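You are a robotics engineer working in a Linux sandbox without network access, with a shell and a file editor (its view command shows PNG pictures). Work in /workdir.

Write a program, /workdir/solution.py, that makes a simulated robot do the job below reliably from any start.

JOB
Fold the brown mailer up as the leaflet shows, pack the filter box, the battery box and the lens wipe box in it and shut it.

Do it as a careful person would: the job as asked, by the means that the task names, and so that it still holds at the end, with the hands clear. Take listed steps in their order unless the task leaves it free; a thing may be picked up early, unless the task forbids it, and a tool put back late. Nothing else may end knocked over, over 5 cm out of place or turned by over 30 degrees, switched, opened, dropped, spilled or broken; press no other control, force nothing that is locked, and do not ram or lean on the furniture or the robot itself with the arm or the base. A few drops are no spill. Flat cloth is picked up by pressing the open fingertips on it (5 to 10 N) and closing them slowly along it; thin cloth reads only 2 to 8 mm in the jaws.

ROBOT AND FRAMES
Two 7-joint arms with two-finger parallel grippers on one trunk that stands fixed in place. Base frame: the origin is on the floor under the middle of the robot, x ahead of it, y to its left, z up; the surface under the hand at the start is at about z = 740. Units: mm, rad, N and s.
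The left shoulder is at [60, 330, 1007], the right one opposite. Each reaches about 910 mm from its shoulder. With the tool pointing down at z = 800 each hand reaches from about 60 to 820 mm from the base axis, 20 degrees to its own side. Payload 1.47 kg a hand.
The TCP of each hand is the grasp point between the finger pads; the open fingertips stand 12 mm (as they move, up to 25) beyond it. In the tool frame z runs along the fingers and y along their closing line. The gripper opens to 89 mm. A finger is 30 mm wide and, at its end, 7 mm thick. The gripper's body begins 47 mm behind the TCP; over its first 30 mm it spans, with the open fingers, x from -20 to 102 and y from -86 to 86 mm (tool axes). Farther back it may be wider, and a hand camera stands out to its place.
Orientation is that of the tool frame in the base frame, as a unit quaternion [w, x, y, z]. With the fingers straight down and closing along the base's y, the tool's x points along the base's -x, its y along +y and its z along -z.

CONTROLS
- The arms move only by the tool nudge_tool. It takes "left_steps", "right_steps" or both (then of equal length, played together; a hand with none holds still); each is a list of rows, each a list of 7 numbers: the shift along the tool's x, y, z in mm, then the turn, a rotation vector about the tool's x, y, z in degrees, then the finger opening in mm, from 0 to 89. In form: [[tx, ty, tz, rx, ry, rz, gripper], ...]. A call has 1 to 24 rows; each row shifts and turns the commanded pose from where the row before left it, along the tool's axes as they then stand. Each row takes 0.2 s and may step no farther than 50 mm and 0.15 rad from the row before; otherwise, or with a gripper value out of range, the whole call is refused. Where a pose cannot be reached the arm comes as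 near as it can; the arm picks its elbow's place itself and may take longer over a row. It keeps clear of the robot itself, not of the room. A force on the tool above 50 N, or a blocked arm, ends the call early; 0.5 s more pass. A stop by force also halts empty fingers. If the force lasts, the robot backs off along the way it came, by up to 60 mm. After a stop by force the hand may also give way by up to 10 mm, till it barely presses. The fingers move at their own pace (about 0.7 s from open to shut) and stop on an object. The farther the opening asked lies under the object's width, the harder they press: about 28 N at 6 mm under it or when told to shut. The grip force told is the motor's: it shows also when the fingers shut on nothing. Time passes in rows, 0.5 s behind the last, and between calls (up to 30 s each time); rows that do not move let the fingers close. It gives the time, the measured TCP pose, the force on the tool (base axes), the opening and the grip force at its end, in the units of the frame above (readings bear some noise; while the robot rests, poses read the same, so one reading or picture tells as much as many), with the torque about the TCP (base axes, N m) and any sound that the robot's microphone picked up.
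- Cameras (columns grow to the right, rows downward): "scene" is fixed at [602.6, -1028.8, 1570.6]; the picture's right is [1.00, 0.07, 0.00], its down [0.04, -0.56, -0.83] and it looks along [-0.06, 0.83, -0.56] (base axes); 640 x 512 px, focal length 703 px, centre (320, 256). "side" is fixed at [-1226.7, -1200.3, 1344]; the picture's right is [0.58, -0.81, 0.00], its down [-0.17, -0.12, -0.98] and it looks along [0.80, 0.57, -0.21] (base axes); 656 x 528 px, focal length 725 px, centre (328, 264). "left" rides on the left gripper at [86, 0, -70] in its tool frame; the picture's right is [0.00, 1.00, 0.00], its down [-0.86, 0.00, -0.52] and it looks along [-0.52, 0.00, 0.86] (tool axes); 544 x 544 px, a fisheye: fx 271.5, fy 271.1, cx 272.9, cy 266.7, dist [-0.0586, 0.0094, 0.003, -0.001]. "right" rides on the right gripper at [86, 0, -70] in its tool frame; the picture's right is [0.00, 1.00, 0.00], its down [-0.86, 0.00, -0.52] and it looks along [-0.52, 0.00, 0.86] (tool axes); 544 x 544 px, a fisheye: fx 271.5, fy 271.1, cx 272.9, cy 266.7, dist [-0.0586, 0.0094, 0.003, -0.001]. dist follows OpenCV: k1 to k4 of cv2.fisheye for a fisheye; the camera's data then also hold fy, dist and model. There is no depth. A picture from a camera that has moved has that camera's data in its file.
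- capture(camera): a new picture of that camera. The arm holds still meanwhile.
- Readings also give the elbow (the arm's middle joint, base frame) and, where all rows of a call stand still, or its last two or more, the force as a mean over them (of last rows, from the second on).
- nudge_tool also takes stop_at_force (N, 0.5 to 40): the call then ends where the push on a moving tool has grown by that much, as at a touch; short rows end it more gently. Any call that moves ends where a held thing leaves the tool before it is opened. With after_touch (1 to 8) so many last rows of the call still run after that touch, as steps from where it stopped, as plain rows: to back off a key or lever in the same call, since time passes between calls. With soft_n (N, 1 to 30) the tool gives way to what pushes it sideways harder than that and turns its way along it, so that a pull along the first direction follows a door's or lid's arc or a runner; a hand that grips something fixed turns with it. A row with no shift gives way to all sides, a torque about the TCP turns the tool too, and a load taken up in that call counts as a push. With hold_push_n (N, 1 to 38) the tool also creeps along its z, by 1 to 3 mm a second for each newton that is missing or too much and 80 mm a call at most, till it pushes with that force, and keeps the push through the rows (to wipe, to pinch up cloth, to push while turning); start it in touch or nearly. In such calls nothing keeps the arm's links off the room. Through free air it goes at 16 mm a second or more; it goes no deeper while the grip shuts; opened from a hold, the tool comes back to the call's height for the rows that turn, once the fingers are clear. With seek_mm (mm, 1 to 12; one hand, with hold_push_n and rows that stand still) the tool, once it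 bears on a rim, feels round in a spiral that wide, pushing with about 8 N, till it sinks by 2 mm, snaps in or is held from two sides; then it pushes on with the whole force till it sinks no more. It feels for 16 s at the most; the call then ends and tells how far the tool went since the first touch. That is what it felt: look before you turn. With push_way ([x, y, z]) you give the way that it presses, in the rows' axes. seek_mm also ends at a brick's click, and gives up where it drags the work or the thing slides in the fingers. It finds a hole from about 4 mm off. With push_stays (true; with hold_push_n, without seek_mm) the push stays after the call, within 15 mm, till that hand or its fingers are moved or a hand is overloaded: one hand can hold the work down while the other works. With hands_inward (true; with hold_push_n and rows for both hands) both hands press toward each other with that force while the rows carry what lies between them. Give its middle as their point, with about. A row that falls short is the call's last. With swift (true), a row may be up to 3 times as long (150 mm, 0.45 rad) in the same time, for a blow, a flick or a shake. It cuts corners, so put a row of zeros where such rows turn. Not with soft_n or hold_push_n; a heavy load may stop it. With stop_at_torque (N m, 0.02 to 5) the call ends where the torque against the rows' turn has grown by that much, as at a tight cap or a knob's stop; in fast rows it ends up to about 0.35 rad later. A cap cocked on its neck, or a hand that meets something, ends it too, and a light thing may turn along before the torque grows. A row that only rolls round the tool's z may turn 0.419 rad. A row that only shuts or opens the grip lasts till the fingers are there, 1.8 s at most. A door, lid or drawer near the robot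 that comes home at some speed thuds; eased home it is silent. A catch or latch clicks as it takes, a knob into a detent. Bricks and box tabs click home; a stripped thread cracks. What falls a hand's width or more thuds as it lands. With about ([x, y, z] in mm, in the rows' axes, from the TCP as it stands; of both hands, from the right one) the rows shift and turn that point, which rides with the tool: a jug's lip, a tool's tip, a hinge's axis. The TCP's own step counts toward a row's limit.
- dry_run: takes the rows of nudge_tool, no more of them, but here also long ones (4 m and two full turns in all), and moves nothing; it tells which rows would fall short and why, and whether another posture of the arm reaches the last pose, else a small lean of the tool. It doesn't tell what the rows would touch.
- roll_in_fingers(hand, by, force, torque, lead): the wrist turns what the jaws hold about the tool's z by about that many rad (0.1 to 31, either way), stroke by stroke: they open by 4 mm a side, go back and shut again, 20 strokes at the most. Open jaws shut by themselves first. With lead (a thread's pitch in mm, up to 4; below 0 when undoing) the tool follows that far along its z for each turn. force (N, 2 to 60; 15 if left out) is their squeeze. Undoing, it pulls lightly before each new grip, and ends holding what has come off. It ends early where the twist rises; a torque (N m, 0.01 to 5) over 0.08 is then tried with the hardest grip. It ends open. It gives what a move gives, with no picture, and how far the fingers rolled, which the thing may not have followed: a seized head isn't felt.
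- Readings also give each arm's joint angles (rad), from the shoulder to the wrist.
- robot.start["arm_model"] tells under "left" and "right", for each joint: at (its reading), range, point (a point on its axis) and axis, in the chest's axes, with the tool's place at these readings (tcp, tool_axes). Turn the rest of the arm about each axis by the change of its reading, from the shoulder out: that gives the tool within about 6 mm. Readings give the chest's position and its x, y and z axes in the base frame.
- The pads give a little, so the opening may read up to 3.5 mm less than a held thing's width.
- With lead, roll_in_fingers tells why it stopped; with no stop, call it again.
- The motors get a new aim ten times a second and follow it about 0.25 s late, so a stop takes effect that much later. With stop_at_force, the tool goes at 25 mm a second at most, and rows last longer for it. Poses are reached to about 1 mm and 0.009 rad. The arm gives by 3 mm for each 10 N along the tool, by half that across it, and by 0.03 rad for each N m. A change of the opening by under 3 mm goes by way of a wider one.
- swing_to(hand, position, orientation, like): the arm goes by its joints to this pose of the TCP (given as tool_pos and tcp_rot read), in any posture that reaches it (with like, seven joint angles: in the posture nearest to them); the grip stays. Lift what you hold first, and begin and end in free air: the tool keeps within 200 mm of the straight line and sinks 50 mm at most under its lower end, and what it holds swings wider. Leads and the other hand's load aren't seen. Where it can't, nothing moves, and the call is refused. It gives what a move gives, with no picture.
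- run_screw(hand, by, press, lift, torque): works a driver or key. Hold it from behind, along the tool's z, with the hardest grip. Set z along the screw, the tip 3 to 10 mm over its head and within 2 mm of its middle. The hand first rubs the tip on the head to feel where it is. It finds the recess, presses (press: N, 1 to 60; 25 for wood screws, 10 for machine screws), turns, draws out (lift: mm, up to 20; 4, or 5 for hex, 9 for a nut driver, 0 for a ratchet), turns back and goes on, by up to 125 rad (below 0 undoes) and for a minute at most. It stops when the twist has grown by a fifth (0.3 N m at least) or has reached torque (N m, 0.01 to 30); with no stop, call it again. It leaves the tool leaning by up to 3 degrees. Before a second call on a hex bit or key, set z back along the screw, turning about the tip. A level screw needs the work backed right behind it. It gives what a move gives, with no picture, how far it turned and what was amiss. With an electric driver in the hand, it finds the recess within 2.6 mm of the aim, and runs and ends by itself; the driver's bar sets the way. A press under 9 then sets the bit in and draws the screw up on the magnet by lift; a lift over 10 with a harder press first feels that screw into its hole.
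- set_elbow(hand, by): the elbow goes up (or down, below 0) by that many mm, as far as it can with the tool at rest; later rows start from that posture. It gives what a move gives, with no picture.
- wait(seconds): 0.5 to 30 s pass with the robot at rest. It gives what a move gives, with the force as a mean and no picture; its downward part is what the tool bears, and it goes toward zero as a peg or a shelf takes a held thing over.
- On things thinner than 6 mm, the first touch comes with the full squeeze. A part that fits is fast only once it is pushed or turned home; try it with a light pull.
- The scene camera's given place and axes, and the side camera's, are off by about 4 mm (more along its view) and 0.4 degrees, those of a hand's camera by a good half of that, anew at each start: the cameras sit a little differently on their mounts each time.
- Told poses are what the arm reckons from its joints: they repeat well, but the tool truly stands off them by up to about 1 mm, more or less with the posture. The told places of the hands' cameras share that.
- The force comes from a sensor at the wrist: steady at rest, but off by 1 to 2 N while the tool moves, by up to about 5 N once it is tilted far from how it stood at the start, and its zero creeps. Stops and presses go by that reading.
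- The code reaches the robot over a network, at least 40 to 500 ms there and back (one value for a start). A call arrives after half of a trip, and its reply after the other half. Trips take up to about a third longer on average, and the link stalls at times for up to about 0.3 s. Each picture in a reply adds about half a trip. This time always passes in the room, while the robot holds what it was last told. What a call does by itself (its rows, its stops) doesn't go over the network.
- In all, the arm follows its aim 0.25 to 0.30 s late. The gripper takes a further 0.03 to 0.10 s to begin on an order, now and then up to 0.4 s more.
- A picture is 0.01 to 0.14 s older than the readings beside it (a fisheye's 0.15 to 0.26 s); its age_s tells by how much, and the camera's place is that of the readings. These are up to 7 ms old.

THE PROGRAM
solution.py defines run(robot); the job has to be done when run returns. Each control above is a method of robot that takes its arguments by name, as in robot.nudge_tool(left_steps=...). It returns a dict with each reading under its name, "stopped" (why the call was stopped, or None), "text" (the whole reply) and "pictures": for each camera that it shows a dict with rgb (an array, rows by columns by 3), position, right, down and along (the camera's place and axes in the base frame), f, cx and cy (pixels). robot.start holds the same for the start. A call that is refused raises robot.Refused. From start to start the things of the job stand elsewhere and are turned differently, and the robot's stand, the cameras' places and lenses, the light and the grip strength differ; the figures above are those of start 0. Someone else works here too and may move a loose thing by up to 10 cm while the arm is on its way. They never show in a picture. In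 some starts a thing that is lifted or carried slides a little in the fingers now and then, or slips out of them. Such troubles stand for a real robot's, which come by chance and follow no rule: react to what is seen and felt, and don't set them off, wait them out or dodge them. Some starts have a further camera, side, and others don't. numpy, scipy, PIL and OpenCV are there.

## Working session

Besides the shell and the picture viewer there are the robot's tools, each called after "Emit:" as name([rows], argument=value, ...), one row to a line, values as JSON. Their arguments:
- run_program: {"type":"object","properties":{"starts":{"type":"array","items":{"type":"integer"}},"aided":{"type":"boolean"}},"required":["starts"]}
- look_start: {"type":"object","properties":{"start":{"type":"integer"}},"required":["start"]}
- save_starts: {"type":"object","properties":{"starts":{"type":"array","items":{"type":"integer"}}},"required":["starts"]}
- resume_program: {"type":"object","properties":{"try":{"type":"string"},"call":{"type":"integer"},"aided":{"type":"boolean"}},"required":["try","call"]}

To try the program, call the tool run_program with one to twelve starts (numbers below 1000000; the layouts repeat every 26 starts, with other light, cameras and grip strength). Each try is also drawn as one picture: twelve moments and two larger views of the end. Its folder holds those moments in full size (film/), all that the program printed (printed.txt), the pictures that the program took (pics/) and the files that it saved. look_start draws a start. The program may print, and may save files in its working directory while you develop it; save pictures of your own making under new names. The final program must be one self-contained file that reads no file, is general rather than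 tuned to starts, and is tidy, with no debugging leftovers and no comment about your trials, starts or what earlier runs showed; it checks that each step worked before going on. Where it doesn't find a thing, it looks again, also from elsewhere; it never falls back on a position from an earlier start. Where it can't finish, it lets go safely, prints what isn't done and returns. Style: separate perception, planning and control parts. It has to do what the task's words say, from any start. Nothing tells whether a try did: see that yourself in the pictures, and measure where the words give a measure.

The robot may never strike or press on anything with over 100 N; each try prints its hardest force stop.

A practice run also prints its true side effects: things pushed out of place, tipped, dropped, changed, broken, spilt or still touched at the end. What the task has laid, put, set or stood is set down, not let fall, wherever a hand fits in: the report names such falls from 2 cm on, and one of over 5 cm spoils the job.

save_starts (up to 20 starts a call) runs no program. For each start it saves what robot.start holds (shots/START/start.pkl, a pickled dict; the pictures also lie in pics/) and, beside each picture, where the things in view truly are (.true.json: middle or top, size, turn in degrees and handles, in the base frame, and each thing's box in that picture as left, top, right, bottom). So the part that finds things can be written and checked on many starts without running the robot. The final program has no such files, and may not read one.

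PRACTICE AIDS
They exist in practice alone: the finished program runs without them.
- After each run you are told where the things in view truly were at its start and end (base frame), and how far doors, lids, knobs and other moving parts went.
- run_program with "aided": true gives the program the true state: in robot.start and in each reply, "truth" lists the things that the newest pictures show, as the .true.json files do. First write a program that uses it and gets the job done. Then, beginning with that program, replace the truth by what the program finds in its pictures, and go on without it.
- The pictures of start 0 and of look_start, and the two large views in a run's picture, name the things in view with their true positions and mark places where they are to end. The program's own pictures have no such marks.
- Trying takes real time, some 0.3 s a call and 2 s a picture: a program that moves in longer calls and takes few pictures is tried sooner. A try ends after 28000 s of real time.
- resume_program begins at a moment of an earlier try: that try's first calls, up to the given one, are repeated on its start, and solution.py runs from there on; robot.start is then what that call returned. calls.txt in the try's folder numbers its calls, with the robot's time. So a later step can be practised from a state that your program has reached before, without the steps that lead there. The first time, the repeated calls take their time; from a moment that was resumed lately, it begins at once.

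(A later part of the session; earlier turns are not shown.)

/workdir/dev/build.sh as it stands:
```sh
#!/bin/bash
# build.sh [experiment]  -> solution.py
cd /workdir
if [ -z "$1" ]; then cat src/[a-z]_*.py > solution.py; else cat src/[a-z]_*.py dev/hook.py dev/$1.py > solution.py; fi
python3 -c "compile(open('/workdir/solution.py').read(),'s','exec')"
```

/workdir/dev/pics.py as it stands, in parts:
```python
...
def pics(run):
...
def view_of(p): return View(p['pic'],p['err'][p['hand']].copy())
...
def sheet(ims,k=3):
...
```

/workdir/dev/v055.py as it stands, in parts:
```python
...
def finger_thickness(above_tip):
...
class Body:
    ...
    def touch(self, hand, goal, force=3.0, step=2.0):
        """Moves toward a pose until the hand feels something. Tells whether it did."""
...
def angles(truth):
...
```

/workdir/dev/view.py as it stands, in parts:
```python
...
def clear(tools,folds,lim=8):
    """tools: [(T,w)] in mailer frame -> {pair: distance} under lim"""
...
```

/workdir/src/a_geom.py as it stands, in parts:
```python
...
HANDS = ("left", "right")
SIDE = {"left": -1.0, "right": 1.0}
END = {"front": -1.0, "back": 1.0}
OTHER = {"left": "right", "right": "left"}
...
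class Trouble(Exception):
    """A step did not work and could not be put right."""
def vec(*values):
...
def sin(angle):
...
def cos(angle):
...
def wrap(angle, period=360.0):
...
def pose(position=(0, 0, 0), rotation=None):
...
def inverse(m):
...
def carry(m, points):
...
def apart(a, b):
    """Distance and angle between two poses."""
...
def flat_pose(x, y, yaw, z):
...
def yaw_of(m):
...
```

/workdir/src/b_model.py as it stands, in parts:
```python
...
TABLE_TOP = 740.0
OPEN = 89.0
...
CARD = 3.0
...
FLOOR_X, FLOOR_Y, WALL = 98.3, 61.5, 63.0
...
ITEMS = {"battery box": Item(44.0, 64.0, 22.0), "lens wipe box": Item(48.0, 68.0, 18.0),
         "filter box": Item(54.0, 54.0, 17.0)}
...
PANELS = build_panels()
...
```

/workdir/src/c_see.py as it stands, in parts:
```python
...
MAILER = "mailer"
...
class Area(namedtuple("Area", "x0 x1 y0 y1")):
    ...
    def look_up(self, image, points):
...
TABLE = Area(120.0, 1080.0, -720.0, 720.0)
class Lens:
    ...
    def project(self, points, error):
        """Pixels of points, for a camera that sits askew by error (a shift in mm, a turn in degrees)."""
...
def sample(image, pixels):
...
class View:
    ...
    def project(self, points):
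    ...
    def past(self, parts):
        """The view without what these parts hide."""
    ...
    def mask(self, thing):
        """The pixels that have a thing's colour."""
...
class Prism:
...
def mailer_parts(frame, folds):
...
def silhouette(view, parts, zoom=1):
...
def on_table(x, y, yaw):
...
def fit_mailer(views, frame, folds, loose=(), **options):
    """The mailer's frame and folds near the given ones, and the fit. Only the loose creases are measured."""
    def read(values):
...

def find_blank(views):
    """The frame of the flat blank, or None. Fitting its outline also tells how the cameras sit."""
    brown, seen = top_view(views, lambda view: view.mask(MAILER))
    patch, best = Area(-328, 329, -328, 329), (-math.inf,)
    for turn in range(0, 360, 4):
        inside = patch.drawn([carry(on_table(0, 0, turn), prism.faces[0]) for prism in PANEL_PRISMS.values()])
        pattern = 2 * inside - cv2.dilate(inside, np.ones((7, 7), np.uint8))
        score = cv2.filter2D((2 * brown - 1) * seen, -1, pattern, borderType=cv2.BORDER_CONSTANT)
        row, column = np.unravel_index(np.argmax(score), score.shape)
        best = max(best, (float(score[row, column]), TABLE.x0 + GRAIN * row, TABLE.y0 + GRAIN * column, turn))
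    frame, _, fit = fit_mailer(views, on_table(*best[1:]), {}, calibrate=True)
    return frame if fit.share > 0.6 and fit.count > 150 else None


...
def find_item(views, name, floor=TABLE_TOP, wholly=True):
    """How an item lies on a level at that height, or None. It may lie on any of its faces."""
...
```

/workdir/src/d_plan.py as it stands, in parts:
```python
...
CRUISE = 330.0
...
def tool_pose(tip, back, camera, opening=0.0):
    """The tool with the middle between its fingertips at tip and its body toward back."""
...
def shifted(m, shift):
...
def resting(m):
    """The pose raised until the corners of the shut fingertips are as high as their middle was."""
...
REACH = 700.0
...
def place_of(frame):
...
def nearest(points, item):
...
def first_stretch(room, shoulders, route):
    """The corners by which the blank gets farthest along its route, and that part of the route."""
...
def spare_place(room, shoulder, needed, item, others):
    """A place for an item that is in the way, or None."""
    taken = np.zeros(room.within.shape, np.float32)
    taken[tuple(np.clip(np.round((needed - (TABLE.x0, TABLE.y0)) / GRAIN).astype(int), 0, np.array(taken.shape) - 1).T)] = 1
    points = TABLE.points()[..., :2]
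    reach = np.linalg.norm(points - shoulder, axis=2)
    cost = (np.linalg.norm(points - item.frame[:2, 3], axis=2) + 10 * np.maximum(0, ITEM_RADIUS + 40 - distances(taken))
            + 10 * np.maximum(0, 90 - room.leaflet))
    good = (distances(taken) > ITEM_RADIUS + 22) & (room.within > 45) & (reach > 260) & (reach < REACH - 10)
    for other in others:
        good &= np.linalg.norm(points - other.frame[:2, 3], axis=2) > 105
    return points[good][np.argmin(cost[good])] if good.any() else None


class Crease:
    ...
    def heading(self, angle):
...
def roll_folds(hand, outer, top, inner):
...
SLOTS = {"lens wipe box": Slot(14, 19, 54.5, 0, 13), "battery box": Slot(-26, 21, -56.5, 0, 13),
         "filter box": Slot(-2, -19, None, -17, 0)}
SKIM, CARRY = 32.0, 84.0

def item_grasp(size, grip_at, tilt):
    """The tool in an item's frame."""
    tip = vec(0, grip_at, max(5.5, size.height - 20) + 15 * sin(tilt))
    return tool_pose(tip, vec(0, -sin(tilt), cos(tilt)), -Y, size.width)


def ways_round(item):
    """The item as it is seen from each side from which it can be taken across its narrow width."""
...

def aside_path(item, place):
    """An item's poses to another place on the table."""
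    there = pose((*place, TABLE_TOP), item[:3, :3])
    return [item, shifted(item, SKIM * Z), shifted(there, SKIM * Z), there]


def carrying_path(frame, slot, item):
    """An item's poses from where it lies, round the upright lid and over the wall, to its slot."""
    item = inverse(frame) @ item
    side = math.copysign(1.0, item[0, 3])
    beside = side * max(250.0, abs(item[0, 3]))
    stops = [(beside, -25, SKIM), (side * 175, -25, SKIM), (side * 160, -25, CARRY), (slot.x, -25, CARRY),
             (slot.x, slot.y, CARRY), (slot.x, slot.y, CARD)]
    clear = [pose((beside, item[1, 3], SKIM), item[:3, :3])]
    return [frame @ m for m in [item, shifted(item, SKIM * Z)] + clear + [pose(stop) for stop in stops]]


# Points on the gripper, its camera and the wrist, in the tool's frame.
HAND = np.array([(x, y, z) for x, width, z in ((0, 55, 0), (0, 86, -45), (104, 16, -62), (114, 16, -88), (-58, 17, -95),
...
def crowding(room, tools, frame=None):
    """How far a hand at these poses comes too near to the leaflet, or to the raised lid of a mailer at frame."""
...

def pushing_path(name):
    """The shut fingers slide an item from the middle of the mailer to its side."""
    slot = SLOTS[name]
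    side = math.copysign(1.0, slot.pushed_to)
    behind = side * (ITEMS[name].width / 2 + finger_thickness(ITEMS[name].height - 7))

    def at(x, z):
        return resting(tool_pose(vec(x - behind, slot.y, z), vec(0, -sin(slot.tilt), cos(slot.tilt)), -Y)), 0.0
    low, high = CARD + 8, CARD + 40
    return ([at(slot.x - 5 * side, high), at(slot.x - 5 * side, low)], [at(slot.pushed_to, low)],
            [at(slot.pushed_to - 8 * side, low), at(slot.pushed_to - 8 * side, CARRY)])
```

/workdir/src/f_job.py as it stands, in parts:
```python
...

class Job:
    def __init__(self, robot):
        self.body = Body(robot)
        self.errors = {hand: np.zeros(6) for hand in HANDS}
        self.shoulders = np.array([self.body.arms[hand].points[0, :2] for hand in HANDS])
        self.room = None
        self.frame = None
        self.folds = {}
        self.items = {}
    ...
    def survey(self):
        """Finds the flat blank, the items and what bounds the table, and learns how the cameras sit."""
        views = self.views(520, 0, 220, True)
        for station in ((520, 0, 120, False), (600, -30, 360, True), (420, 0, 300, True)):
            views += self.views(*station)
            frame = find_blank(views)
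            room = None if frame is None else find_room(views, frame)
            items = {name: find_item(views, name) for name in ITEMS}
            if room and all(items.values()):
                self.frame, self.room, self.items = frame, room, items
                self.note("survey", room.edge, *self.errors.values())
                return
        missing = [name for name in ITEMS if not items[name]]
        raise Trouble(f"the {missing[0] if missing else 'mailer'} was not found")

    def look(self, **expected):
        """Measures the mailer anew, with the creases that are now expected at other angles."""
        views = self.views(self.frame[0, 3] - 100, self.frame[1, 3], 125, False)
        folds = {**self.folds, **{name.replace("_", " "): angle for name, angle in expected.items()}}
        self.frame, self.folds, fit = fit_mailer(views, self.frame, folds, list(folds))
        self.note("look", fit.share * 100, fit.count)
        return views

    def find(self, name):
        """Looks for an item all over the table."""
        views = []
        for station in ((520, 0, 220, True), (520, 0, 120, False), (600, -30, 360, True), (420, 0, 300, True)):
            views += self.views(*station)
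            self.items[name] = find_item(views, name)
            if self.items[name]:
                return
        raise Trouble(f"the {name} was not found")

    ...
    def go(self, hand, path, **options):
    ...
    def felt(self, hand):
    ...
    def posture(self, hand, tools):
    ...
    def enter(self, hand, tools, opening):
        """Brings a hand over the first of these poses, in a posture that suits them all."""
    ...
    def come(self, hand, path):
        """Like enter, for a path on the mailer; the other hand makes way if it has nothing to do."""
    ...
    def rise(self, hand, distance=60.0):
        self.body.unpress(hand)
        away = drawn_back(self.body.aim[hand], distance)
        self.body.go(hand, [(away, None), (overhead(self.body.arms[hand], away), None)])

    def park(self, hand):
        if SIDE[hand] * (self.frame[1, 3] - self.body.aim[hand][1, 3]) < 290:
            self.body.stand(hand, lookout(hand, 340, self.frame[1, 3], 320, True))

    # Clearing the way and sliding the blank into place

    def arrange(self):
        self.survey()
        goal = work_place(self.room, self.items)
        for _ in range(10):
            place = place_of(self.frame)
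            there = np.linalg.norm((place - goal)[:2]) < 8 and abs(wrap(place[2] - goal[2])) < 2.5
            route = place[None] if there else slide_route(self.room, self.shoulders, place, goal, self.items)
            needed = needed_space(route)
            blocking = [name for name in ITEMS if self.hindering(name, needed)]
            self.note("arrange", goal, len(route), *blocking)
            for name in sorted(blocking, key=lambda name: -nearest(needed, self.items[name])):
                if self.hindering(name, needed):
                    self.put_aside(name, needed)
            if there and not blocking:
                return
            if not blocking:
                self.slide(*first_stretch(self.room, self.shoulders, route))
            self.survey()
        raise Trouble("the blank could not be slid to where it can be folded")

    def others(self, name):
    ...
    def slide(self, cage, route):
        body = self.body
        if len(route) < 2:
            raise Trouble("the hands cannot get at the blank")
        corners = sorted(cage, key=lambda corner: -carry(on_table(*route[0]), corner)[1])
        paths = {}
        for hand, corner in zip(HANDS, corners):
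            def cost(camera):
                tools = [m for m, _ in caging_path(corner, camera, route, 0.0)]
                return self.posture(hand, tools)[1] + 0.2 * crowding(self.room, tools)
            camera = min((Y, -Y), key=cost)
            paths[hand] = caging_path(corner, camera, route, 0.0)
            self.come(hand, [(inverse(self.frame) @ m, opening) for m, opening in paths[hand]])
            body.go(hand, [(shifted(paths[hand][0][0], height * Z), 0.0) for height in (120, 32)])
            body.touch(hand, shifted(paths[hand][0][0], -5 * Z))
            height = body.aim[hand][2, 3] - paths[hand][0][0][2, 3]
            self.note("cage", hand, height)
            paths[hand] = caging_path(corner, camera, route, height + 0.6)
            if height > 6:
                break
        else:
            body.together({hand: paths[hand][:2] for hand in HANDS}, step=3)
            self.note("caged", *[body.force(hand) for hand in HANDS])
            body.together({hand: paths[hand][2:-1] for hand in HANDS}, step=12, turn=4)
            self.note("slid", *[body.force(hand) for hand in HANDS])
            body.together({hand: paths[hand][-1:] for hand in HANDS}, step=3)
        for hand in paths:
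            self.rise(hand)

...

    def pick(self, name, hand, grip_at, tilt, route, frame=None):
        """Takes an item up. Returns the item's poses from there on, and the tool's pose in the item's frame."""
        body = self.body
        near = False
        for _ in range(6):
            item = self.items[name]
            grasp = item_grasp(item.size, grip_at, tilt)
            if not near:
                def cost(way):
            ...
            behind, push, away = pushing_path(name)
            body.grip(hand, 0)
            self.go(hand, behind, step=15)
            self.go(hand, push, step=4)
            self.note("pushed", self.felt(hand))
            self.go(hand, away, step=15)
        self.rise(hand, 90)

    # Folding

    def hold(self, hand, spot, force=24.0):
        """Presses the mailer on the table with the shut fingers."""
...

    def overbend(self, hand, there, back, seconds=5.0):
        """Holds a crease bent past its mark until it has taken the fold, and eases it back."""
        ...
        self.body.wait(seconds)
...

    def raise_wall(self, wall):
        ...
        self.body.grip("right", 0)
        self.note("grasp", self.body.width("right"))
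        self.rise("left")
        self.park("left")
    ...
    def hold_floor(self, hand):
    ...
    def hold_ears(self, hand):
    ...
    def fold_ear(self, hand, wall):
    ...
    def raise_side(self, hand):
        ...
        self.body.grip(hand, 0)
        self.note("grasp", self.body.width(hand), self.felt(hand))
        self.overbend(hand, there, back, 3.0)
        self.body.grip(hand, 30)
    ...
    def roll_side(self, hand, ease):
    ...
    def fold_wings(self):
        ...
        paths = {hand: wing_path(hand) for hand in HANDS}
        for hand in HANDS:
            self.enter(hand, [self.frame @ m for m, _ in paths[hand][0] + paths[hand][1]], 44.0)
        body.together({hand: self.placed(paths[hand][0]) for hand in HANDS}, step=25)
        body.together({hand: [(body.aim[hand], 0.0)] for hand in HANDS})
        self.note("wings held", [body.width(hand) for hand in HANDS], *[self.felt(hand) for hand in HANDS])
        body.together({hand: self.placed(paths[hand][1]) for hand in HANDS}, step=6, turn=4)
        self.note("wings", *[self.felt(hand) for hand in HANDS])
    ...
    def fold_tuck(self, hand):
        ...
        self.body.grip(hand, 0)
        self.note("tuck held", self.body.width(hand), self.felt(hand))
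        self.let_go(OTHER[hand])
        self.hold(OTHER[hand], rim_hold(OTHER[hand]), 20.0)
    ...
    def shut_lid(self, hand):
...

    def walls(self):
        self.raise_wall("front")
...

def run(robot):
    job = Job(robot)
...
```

```bash
cd /workdir
python3 - <<'E'
p='/workdir/src/c_see.py'; s=open(p).read()
s=s.replace('''def find_blank(views):''','''def mismatch(views, masks, parts):
    return sum(float(np.sum(view.clear * np.abs(silhouette(view, parts) - mask))) for view, mask in zip(views, masks))


def shift_search(views, masks, frame, folds):
    """The frame near this one in which most of the mailer falls on brown."""
    points = np.vstack([carry(place, prism.points[::7]) for prism, place in mailer_parts(np.eye(4), folds)])
    frames = [frame @ flat_pose(x, y, turn, 0) for x in range(-135, 136, 15) for y in range(-135, 136, 15)
              for turn in range(-32, 33, 8)]
    placed = np.array([carry(m, points) for m in frames])
    scores = sum(sample(view.clear * (2 * mask - 1), view.project(placed)).sum(axis=1) for view, mask in zip(views, masks))
    return frames[int(np.argmax(scores))]


def measure_mailer(views, frame, before, expected):
    """The mailer's frame and folds after a step that was to bring some creases to the expected angles. Or None."""
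    masks = [view.mask(MAILER) for view in views]
    for moved in (False, True):
        folds = {**before, **expected}
        guess = shift_search(views, masks, frame, folds) if moved else frame
        guess, folds, fit = fit_mailer(views, guess, folds, list(folds))
        for name in expected:
            unbent = before.get(name, 0.0)
            options = [{**folds, name: angle} for angle in (folds[name], (folds[name] + unbent) / 2, unbent)]
            costs = [mismatch(views, masks, mailer_parts(guess, option)) for option in options]
            if min(costs) < costs[0] - 120:
                guess, folds, fit = fit_mailer(views, guess, options[int(np.argmin(costs))], list(folds))
        if fit.share > 0.8 and fit.count > 100:
            return guess, folds
    return None


def find_blank(views):''')
open(p,'w').write(s)

p='/workdir/src/d_plan.py'; s=open(p).read()
s=s.replace('SKIM, CARRY = 32.0, 84.0','SKIM, CARRY = 38.0, 84.0')
s=s.replace('max(5.5, size.height - 20) + 15 * sin(tilt))','max(3.8, size.height - 20) + 15 * abs(sin(tilt)))')
a=s.index('def aside_path'); b=s.index('# Points on the gripper')
s=s[:a]+'''def aside_path(item, place, yaw):
    """An item's poses to another place on the table, where it lies along that heading."""
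    there = on_table(*place, yaw_of(item) + wrap(yaw - yaw_of(item), 180))
    return [item, shifted(item, SKIM * Z), shifted(there, SKIM * Z), there]


def carrying_path(frame, slot, item):
    """An item's poses from where it lies, round the upright lid and over the wall, to its slot.

    It turns so that the hand's camera never points at the arm's own shoulder, where the wrist's range ends."""
    x, y, yaw = place_of(inverse(frame) @ item)
    side = math.copysign(1.0, x)
    yaw = -side * ((50 - side * yaw) % 360 - 50)
    beside, ready = side * max(260.0, abs(x)), -side * 35
    stops = [(x, y, yaw, 0), (x, y, yaw, SKIM), (beside, y, yaw, SKIM), (beside, (y - 25) / 2, (yaw + ready) / 2, SKIM),
             (beside, -25, ready, SKIM), (side * 180, -25, ready, SKIM), (side * 160, -25, ready, CARRY),
             (slot.x, -25, 0, CARRY), (slot.x, slot.y, 0, CARRY), (slot.x, slot.y, 0, CARD)]
    return [frame @ flat_pose(*stop) for stop in stops]


'''+s[b:]
a=s.index('def pushing_path')
s=s[:a]+'''def pushing_path(name, x, y, beyond=0.0):
    """The shut fingers slide an item from where it lies in the mailer to the mailer's side."""
    slot, size = SLOTS[name], ITEMS[name]
    side = math.copysign(1.0, slot.pushed_to)
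    behind = side * (size.width / 2 + finger_thickness(size.height - 12))

    def at(middle, z):
        return resting(tool_pose(vec(middle - behind, min(y, slot.y), z), vec(0, -sin(slot.tilt), cos(slot.tilt)), -Y)), 0.0
    low, end = CARD + 8, slot.pushed_to + side * beyond
    return ([at(x - 7 * side, CARD + 42)], at(x - 7 * side, low)[0], [at(end, low)],
            [at(end - 8 * side, low), at(end - 8 * side, CARRY)])
'''
s=s.replace('(reach > 260) & (reach < REACH - 10)','(reach > 280) & (reach < REACH - 20)')
s=s.replace('+ 10 * np.maximum(0, 90 - room.leaflet))','+ 10 * np.maximum(0, 90 - room.leaflet) + 3 * np.maximum(0, reach - 600))')
open(p,'w').write(s)

p='/workdir/src/f_job.py'; s=open(p).read()
s=s.replace('''        views = self.views(520, 0, 220, True)
        for station in ((520, 0, 120, False), (600, -30, 360, True), (420, 0, 300, True)):
''','''        views = self.views(*STATIONS[0])
        for station in STATIONS[1:]:
''').replace('for station in ((520, 0, 220, True), (520, 0, 120, False), (600, -30, 360, True), (420, 0, 300, True)):','for station in STATIONS:')
s=s.replace('class Job:','''# Where the hands stand to look over the table: x, the y between them, how far out, and whether they look outward.
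STATIONS = ((520, 0, 260, True), (520, 0, 120, False), (600, -40, 380, True), (400, 0, 200, True))


class Job:''')
a=s.index('    def look(self'); b=s.index('    def find(self')
s=s[:a]+'''    def look(self, expected=None):
        """Measures the mailer anew; expected names the creases that should have new angles by now."""
        for back, out in ((100, 125), (40, 200), (150, 150)):
            views = self.views(self.frame[0, 3] - back, self.frame[1, 3], out, False)
            found = measure_mailer(views, self.frame, self.folds, expected or {})
            if found:
                self.frame, self.folds = found
                self.note("look")
                return views
        raise Trouble("the mailer does not look as it should")

    def look_inside(self):
        """Where the items lie that are in the mailer: name: (x, y, yaw) in its frame."""
        views, inside = self.look(), {}
        walls = dict(zip(PANELS, mailer_parts(self.frame, self.folds)))
        views = [view.past([walls["front"]] + [walls[name] for name in roll_folds(hand, 0, 0, 0)])
                 for hand, view in zip(HANDS, views)]
        for name in ITEMS:
            item = find_item(views, name, TABLE_TOP + CARD, wholly=False)
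            place = item and place_of(inverse(self.frame) @ item.frame)
            if item and abs(place[0]) < FLOOR_X and abs(place[1]) < FLOOR_Y:
                self.items[name], inside[name] = item, place
                self.note("inside", name, place, item.share * 100, item.size.height)
        return inside

'''+s[b:]
s=s.replace('''    # Clearing the way''','''    def back_off(self):
        """Lets go of everything and takes both hands up."""
        for hand in HANDS:
            self.body.aim[hand] = self.body.pose(hand)
            self.body.pressed.pop(hand, None)
            if self.body.aim[hand][2, 3] < TABLE_TOP + CRUISE - 30:
                if self.body.width(hand) > 1.5:
                    self.body.grip(hand, self.body.width(hand) + 16)
                self.rise(hand, 80)

    def attempt(self, step, *arguments):
        """Tries a step. Tells whether it went through; if not, the hands are taken clear."""
        try:
            step(*arguments)
            return True
        except Trouble as trouble:
            print(f"Trying again: {trouble}.")
            self.back_off()
            return False

    # Clearing the way''')
s=s.replace('                    self.put_aside(name, needed)','                    self.attempt(self.put_aside, name, needed)')
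s=s.replace('                self.slide(*first_stretch(self.room, self.shoulders, route))','                self.attempt(self.slide, *first_stretch(self.room, self.shoulders, route))')
s=s.replace('for _ in range(10):\n            place','for _ in range(12):\n            place')
s=s.replace('height + 0.6)','height - 0.5)')
a=s.index('    def pick(self'); b=s.index('    # Folding')
s=s[:a]+'''    def hand_for(self, name):
        return "left" if self.items[name].frame[1, 3] > self.frame[1, 3] else "right"

    def best_grip(self, name, grips, route):
        """Of the sides from which an item can be taken and these grips: the cost, the item so turned, the grasp."""
        item, options = self.items[name], []
        for way in ways_round(item):
            for grip in grips:
                grasp = item_grasp(item.size, *grip)
                tools = [m @ grasp for m in route(way)]
                nearby = [shifted(tools[0], 150 * Z)] + tools[:5]
                cost = (self.posture(self.hand_for(name), tools)[1] + 0.002 * apart(tools[0], tools[-1])[1]
                        + 0.2 * crowding(self.room, nearby, self.frame if self.folds else None))
                options.append((cost, way, grasp))
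        return min(options, key=lambda option: option[0])

    def pick(self, name, grips, route):
        """Grips an item. Returns the hand and the tool's poses along the route from there on."""
        body, hand, item = self.body, self.hand_for(name), self.items[name]
        _, way, grasp = self.best_grip(name, grips, route)
        self.park(OTHER[hand])
        self.enter(hand, [m @ grasp for m in route(way)], OPEN)
        for _ in range(4):
            body.go(hand, [(shifted(way @ grasp, 70 * Z), OPEN)])
            seen = find_item([self.view(hand)], name)
            if seen is None:
                raise Trouble(f"the {name} is not where it was")
            self.items[name] = seen
            planned, way = way, min(ways_round(seen), key=lambda m: apart(m, way)[1])
            distance, angle = apart(planned, way)
            self.note("hover", name, distance, angle, seen.share * 100)
            if distance > 40 or angle > 20 or seen.size != item.size:
                raise Trouble(f"the {name} has moved")
            if distance > 12:
                continue
            opening = item.size.width + 26
            body.go(hand, [(shifted(way @ grasp, (min(20, item.size.height) + 10) * Z), opening)], step=20)
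            if not body.touch(hand, way @ grasp, 4.0, 5.0) or body.aim[hand][2, 3] < (way @ grasp)[2, 3] + 2:
                body.grip(hand, item.size.width - 6)
                self.note("gripped", body.width(hand))
                if abs(body.width(hand) - item.size.width) < 4:
                    return hand, [m @ grasp for m in route(way)[1:]]
            body.grip(hand, opening)
        raise Trouble(f"the {name} could not be gripped")

    def transfer(self, name, grips, route):
        """Carries an item along a route and sets it down by feel, for it may have slid in the fingers."""
        body = self.body
        hand, tools = self.pick(name, grips, route)
        width = body.width(hand)
        body.go(hand, [(m, None) for m in tools[:-1]] + [(shifted(tools[-1], 26 * Z), None)], step=25)
        if abs(body.width(hand) - width) > 4:
            raise Trouble(f"the {name} slipped out")
        body.touch(hand, shifted(tools[-1], -3 * Z), step=4.0)
        self.note("set down", body.aim[hand][:3, 3] - tools[-1][:3, 3], body.width(hand))
        body.grip(hand, width + 9)
        body.go(hand, [(shifted(tools[-1], 45 * Z), None)], step=15)
        return hand

    def move_to(self, name, place):
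        """Moves an item to a place on the table, turned so that its hand takes it up again easily."""
        yaw = -90 - 40 * SIDE[self.hand_for(name)]
        self.rise(self.transfer(name, [(0, 10), (0, -10)], lambda way: aside_path(way, place, yaw)))
        self.items[name] = self.items[name]._replace(frame=on_table(*place, yaw))

    def put_aside(self, name, needed):
        shoulder = self.shoulders[HANDS.index(self.hand_for(name))]
        place = spare_place(self.room, shoulder, needed, self.items[name], self.others(name))
        if place is None:
            raise Trouble(f"there is no other place for the {name}")
        self.move_to(name, place)

    def put_in(self, name, slot):
        def route(way):
            return carrying_path(self.frame, slot, way)
        grips = [(slot.grip_at, slot.tilt)]
        if self.best_grip(name, grips, route)[0] > 3.5:
            self.move_to(name, staging_place(self.room, self.frame, SIDE[self.hand_for(name)], self.others(name)))
        hand = self.transfer(name, grips, route)
        if slot.pushed_to is not None:
            self.body.grip(hand, 0)
            self.push(hand, pushing_path(name, slot.x, slot.y))
        self.rise(hand, 90)

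    def push(self, hand, path):
        over, behind, push, away = path
        self.go(hand, over, step=15)
        if self.body.touch(hand, self.frame @ behind, 4.0, 5.0):
            raise Trouble("a finger came down on something in the mailer")
        self.go(hand, push, step=4)
        self.note("pushed", self.felt(hand))
        self.go(hand, away, step=15)

    def push_on(self, name, x, y, beyond):
        hand, path = "right", pushing_path(name, x, y, beyond)
        self.come(hand, path[0] + path[2])
        self.go(hand, [(shifted(path[0][0][0], 100 * Z), 0.0)])
        self.push(hand, path)
        self.rise(hand, 90)

    def pack(self, name, inside):
        """Gets an item into its slot. Takes and returns where the items in the mailer lie."""
        slot = SLOTS[name]
        if slot.pushed_to is None:
            slot = slot._replace(x=sum(x - math.copysign(ITEMS[other].width / 2, x) for other, (x, _, _) in inside.items()) / 2)
        for _ in range(7):
            if name in inside:
                x, y, _ = inside[name]
                short = 0.0 if slot.pushed_to is None else (slot.pushed_to - x) * math.copysign(1.0, slot.pushed_to)
                if short < 3.0:
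                    return inside
                self.attempt(self.push_on, name, x, y, short if short < 8 else 0.0)
                inside = self.look_inside()
            else:
                self.attempt(self.put_in, name, slot)
                inside = self.look_inside()
                if name not in inside:
                    self.find(name)
        raise Trouble(f"the {name} could not be packed")

'''+s[b:]
s=s.replace('''        self.note("grasp", self.body.width("right"))
''','''        self.check_card("right", "ear")
''').replace('''        self.note("grasp", self.body.width(hand), self.felt(hand))
''','''        self.check_card(hand, "side wall")
''').replace('''        self.note("tuck held", self.body.width(hand), self.felt(hand))
''','''        self.check_card(hand, "tuck flap")
''').replace('''        self.note("wings held", [body.width(hand) for hand in HANDS], *[self.felt(hand) for hand in HANDS])
''','''        for hand in HANDS:
            self.check_card(hand, "wing")
''')
s=s.replace('''    def overbend(''','''    def check_card(self, hand, what):
        self.note("grasp", what, self.body.width(hand), self.felt(hand))
        if not 1.2 < self.body.width(hand) < 6.0:
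            raise Trouble(f"the {hand} hand did not get hold of the {what}")

    def overbend(''')
a=s.index('    def walls(self)'); b=s.index('def run(')
s=s[:a]+'''    def achieve(self, what, expected, least, step, *arguments):
        """Repeats a step until the creases named in least are seen to be bent that far."""
        for _ in range(3):
            through = self.attempt(step, *arguments)
            self.look(expected)
            if through and all(self.folds[name] > angle for name, angle in least.items()):
                return
        raise Trouble(f"the {what} could not be folded")

    def with_floor_held(self, step, hand, *arguments):
        self.hold_floor(OTHER[hand])
        step(hand, *arguments)
        self.rise(OTHER[hand])

    def walls(self):
        for wall in END:
            expected = {wall: 78, f"right {wall} ear": 12, **({"lid": 0} if wall == "back" else {})}
            self.achieve(f"{wall} wall", expected, {wall: 62}, self.raise_wall, wall)

    def fold_ears(self, hand):
        for wall in END:
            self.fold_ear(hand, wall)

    def ears(self):
        for hand in HANDS:
            names = [f"{hand} {wall} ear" for wall in END]
            self.achieve(f"{hand} ears", dict.fromkeys(names, 82), dict.fromkeys(names, 60),
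                         self.with_floor_held, self.fold_ears, hand)

    def sides(self):
        for hand in ("right", "left"):
            self.achieve(f"{hand} side wall", roll_folds(hand, 44, 2, 26), {f"{hand} outer": 30},
                         self.with_floor_held, self.raise_side, hand)

    def roll_first_side(self, hand):
        self.hold_ears(OTHER[hand])
        self.roll_side(hand, 7.0)
        self.rise(OTHER[hand])

    def rolls(self):
        for hand, step in (("right", (self.roll_first_side, "right")), ("left", (self.with_floor_held, self.roll_side, "left", 0.0))):
            expected = {"front": 88, "back": 88, f"{hand} front ear": 90, f"{hand} back ear": 90, **roll_folds(hand, 90, 90, 90)}
            self.achieve(f"{hand} side wall", expected, {f"{hand} outer": 80, f"{hand} inner": 70}, *step)

    def packing(self):
        inside = {}
        for name in SLOTS:
            inside = self.pack(name, inside)

    def closing(self):
        self.fold_wings()
        self.fold_tuck("right")
        self.shut_lid("right")
        self.look({"lid": 90, "tuck": 90, "left wing": 90, "right wing": 90})


'''+s[b:]
open(p,'w').write(s)

p='/workdir/src/d_plan.py'; s=open(p).read()
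s=s.replace('''def carrying_path(''','''def staging_place(room, frame, side, others):
    """A place beside the folded mailer from which an item is easily put in."""
    places = [carry(frame, vec(side * x, y, 0))[:2] for x in (230, 290, 350) for y in (-20, 30, -60, 90)]
    return max(places, key=lambda place: min([TABLE.look_up(room.within, place) + 5, 55.0]
                                             + [nearest(place, other) for other in others]))


def carrying_path(''')
open(p,'w').write(s)
E
dev/build.sh x0; cat > /tmp/c5.py <<'E'
exec(open('/workdir/dev/pics.py').read())
import sys,time
P=pics(sys.argv[1]); prev=None
L=[(a,b) for a,b in zip(P,P[1:]) if a['hand']=='left' and b['hand']=='right' and b['call']==a['call']+1]
for (a,b),(c,_) in zip(L,L[1:]):
    if not c['folds']: continue
    V=[view_of(a),view_of(b)]; exp={k:round(v) for k,v in c['folds'].items() if abs(v-a['folds'].get(k,0))>8 or k not in a['folds']}; t0=time.time()
    r=measure_mailer(V,a['frame'],a['folds'],exp); o=[a['call'],r and max(abs(r[1][k]-c['folds'][k]) for k in c['folds']).round(1),'%.1fs'%(time.time()-t0)]
    r=measure_mailer(V,a['frame']@flat_pose(70,-60,15,0),a['folds'],exp); o+=['moved',r and np.round(apart(r[0],c['frame']),1)]
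    if exp and prev:
        r=measure_mailer(prev,a['frame'],a['folds'],exp); o+=['failed step',r and {k:round(r[1][k]) for k in exp}]
    if c['folds'].get('left top',0)>80 and c['folds'].get('lid',0)<20:
        W=dict(zip(PANELS,mailer_parts(c['frame'],c['folds']))); U=[v.past([W['front']]+[W[n] for n in roll_folds(h,0,0,0)]) for h,v in zip(HANDS,V)]
        for n in ITEMS:
            i=find_item(U,n,743,False); t=[x for x in a['truth']+b['truth'] if x['name']==n]
            if i: o+=[n[:3],(i.frame[:2,3]-t[0]['centre'][:2]) if t else '?','%.2f'%i.share,i.size.height]
    prev=V; print(*o,flush=True)
E
python3 /tmp/c5.py 055_start0 > /tmp/f1.txt 2>&1 & python3 /tmp/c5.py 055_start8 2>&1 | tail -6; wait; cat /tmp/f1.txt
```

```text
265 4.4 0.6s moved [0. 0.] failed step {'front': 74, 'back': 71, 'right back ear': 95, 'right outer': 43, 'right top': -10, 'right inner': 37}
305 4.6 0.5s moved None failed step {'left outer': 37, 'left top': -26, 'left inner': 49} bat [0.5 1.4] 0.91 22.0 len [-0.5  1.1] 0.91 18.0 fil [ 0.8 -0.3] 0.78 17.0
328 0.0 0.4s moved None bat [0.7 0.5] 0.92 22.0 len [1.3 0.4] 0.77 18.0 fil [ 1.  -0.5] 0.80 17.0
337 2.0 0.4s moved [0.8 0.1] bat [3.3 4.6] 0.93 22.0 len [1.1 1.8] 0.69 18.0 fil [ 1.  -1.4] 0.85 17.0
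360 0.1 0.4s moved None bat [1.6 0.3] 1.00 22.0 len [ 1.3 -0.1] 0.82 18.0 fil [ 0.9 -0.5] 0.80 17.0
379 0.1 0.4s moved None bat [2.4 0.3] 0.92 22.0 len [ 1.3 -0.1] 0.76 18.0
176 0.4 0.4s moved [0. 0.]
205 0.1 0.4s moved [0. 0.] failed step {'back': 1, 'right back ear': -3, 'lid': -1}
230 0.9 0.3s moved [0. 0.] failed step {'left front ear': 79, 'left back ear': -2}
255 2.4 0.4s moved [0. 0.] failed step {'right front ear': 77, 'right back ear': 14}
282 0.9 0.4s moved [0. 0.] failed step {'right outer': 1, 'right top': -13, 'right inner': 13}
309 0.5 0.5s moved [0. 0.] failed step {'left outer': 2, 'left top': -12, 'left inner': 11}
351 5.2 0.6s moved [0. 0.] failed step {'front': 74, 'back': 70, 'right back ear': 92, 'right outer': 31, 'right top': -14, 'right inner': 69, 'left outer': 44}
391 5.0 0.5s moved None failed step {'left outer': 37, 'left top': -16, 'left inner': 40} bat [-0.6 -5.1] 0.79 22.0 len [2.8 7.6] 0.81 18.0 fil [ 1.3 -1.4] 0.83 17.0
414 0.1 0.4s moved None bat [-0.7 -5.3] 0.78 22.0 len [ 1.5 -0.6] 0.78 18.0 fil [ 1.3 -1.5] 0.82 17.0
427 3.1 0.4s moved [2.3 0.3] bat [-1.5 21. ] 0.82 64.0 len [0.2 1. ] 0.76 18.0 fil [ 0.5 -1.6] 0.87 17.0
454 0.1 0.4s moved None bat [ 0.5 -0.1] 0.98 22.0 len [ 1.4 -0.2] 0.83 18.0 fil [ 1.2 -1.5] 0.79 17.0
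473 0.1 0.4s moved None bat [1.5 0.7] 0.96 22.0 len [1.4 0.6] 0.69 18.0 fil [ 3.2 -6.4] 0.64 17.0
```

```bash
cd /workdir && ls -la . src dev && wc -l src/*.py && cat dev/build.sh && cat dev/hook.py
```

```text
.:
total 124
drwxr-xr-x  8 agent agent  4096 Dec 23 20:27 .
drwxr-xr-x 22 root  root   4096 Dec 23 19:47 ..
drwxr-xr-x  2 agent agent  4096 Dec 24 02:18 dev
drwxr-xr-x  2 agent agent  4096 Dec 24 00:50 pics
drwxr-xr-x 62 agent agent  4096 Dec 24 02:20 runs
drwxr-xr-x 28 agent agent  4096 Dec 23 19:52 shots
-rw-r--r--  1 agent agent 82573 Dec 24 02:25 solution.py
drwxr-xr-x  2 agent agent  4096 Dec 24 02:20 src
drwxr-xr-x  3 agent agent  4096 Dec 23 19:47 start0

dev:
total 2288
drwxr-xr-x 2 agent agent    4096 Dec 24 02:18 .
drwxr-xr-x 8 agent agent    4096 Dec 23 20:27 ..
-rw-r--r-- 1 agent agent   43240 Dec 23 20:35 a.png
-rw-r--r-- 1 agent agent  919718 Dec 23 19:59 b.png
-rwxr-xr-x 1 agent agent     252 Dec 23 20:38 build.sh
-rw-r--r-- 1 agent agent    1393 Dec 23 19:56 cam.py
-rw-r--r-- 1 agent agent     395 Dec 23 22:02 crop.py
-rw-r--r-- 1 agent agent    1880 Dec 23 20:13 e1.py
-rw-r--r-- 1 agent agent    2951 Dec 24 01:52 hook.py
-rwxr-xr-x 1 agent agent      78 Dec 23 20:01 last.sh
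-rw-r--r-- 1 agent agent    3798 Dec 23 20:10 lib0.py
-rw-r--r-- 1 agent agent 1231228 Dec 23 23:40 m.png
-rw-r--r-- 1 agent agent     726 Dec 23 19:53 mont.py
-rw-r--r-- 1 agent agent     806 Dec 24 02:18 pics.py
-rw-r--r-- 1 agent agent   74457 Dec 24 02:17 v055.py
-rw-r--r-- 1 agent agent    5030 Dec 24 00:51 view.py
-rw-r--r-- 1 agent agent       0 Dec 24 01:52 x0.py
-rw-r--r-- 1 agent agent    1755 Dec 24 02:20 x1.py
-rw-r--r-- 1 agent agent    1784 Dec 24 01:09 x2.py
-rw-r--r-- 1 agent agent     525 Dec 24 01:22 x3.py

src:
total 100
drwxr-xr-x 2 agent agent  4096 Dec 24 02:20 .
drwxr-xr-x 8 agent agent  4096 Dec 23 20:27 ..
-rw-r--r-- 1 agent agent  2429 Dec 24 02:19 a_geom.py
-rw-r--r-- 1 agent agent  5335 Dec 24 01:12 b_model.py
-rw-r--r-- 1 agent agent 17839 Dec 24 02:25 c_see.py
-rw-r--r-- 1 agent agent 21631 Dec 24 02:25 d_plan.py
-rw-r--r-- 1 agent agent  7434 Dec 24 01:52 e_control.py
-rw-r--r-- 1 agent agent 24954 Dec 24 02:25 f_job.py
  103 src/a_geom.py
  120 src/b_model.py
  337 src/c_see.py
  457 src/d_plan.py
  165 src/e_control.py
  554 src/f_job.py
 1736 total
#!/bin/bash
# build.sh [experiment]  -> solution.py
cd /workdir
if [ -z "$1" ]; then cat src/[a-z]_*.py > solution.py; else cat src/[a-z]_*.py dev/hook.py dev/$1.py > solution.py; fi
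python3 -c "compile(open('/workdir/solution.py').read(),'s','exec')"



import pickle as _pickle, sys as _sys
np.set_printoptions(suppress=True, precision=1, linewidth=200)
AB={'left':'L','right':'R','front':'f','back':'b','inner':'in','outer':'out','wall':'','lid':'lid','tuck':'tuck','flap':'','ear':'e','wing':'w','top':'top'}
_LOG=open('log.txt','w',buffering=1); _PICS=[]; _seen={}; _JOB=[]; _calls=[0]
def _p(*a): print(*a,file=_LOG)
def angles(truth):
    o={}
    for t in truth or []:
        if 'now' in t: o[''.join(AB[x] for x in t['name'].replace('lid wing','wing').split()[2:])]='%.0f'%(t['now']+0.001)
        if t['name']=='brown mailer': o['~']='%d,%d,%d_y%.0f'%(*t['centre'],t['yaw'])+('_t%.0f'%t['tilt'] if t['tilt'] else '')
        if t['name'] in ITEMS: o[t['name'][:3]]='%d,%d,%d_y%.0f'%(*t['centre'],t['yaw'])+('_t%.0f'%t['tilt'] if t['tilt'] else '')
    return o
def _note(self,tag,*v):
    job=_JOB[0]; out=[]; r=job.body.reading
    for k,a in sorted(angles(job.body.robot.truth).items()):
        if _seen.get(k,'0')!=a and a!='-0': out.append(k+'='+a)
        _seen[k]=a
    _p('%5.1f #%d'%(r['time'],_calls[0]),tag,*[np.round(x,1) if not isinstance(x,str) else x for x in v],'|',*out)
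    if tag in('look','survey'): _p('      seen',place_of(job.frame),*['%s=%.0f'%(''.join(AB[x] for x in k.split()),a) for k,a in job.folds.items()])
Job.note=Body.note=_note
def shot(job,*cams):
    for c in cams or ('scene',): job.body.robot.capture(camera=c); job.note('pic',c)
def true_folds(truth):
    return {t['name'][13:].replace(' wall top',' top').replace(' wall','').replace('lid wing','wing').replace(' flap',''):t['now'] for t in truth if 'now' in t}
_STD=('time','chest','truth','left_tool_pos','right_tool_pos','left_tcp_rot','right_tcp_rot','left_force','right_force','left_mean','right_mean','left_torque','right_torque','left_width','right_width','left_finger','right_finger','left_joint','right_joint','left_elbow','right_elbow','left_still','right_still','left joints allow','right joints allow')
class _Spy:
    def __init__(s,r): s._r=r; s.start=r.start; s.Refused=r.Refused; s.truth=r.start.get('truth')
    def __getattr__(s,n):
        f=getattr(s._r,n)
        def g(*a,**k):
            _calls[0]+=1
            r=f(*a,**k); s.truth=r.get('truth')
            if n!='capture':
                for l in r['text'].split('\n'):
                    if l.strip() and not l.startswith(_STD) and 'stop_at_force' not in k: _p('   >>',l[:150])
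            else:
                job=_JOB[0]
                with open('pics.pkl','ab') as o: _pickle.dump(dict(call=_calls[0],hand=k['camera'],pic=r['pictures'][k['camera']],truth=r.get('truth'),frame=job.frame,folds=dict(job.folds),err={h:e.copy() for h,e in job.errors.items()}),o)
            return r
        return g
_init=Job.__init__
def _inited(self,robot): _JOB[:]=[self]; _init(self,_Spy(robot))
Job.__init__=_inited
_tinit=Trouble.__init__
def _trouble(self,*a): _p('   !! TROUBLE',*a); _tinit(self,*a)
Trouble.__init__=_trouble
```

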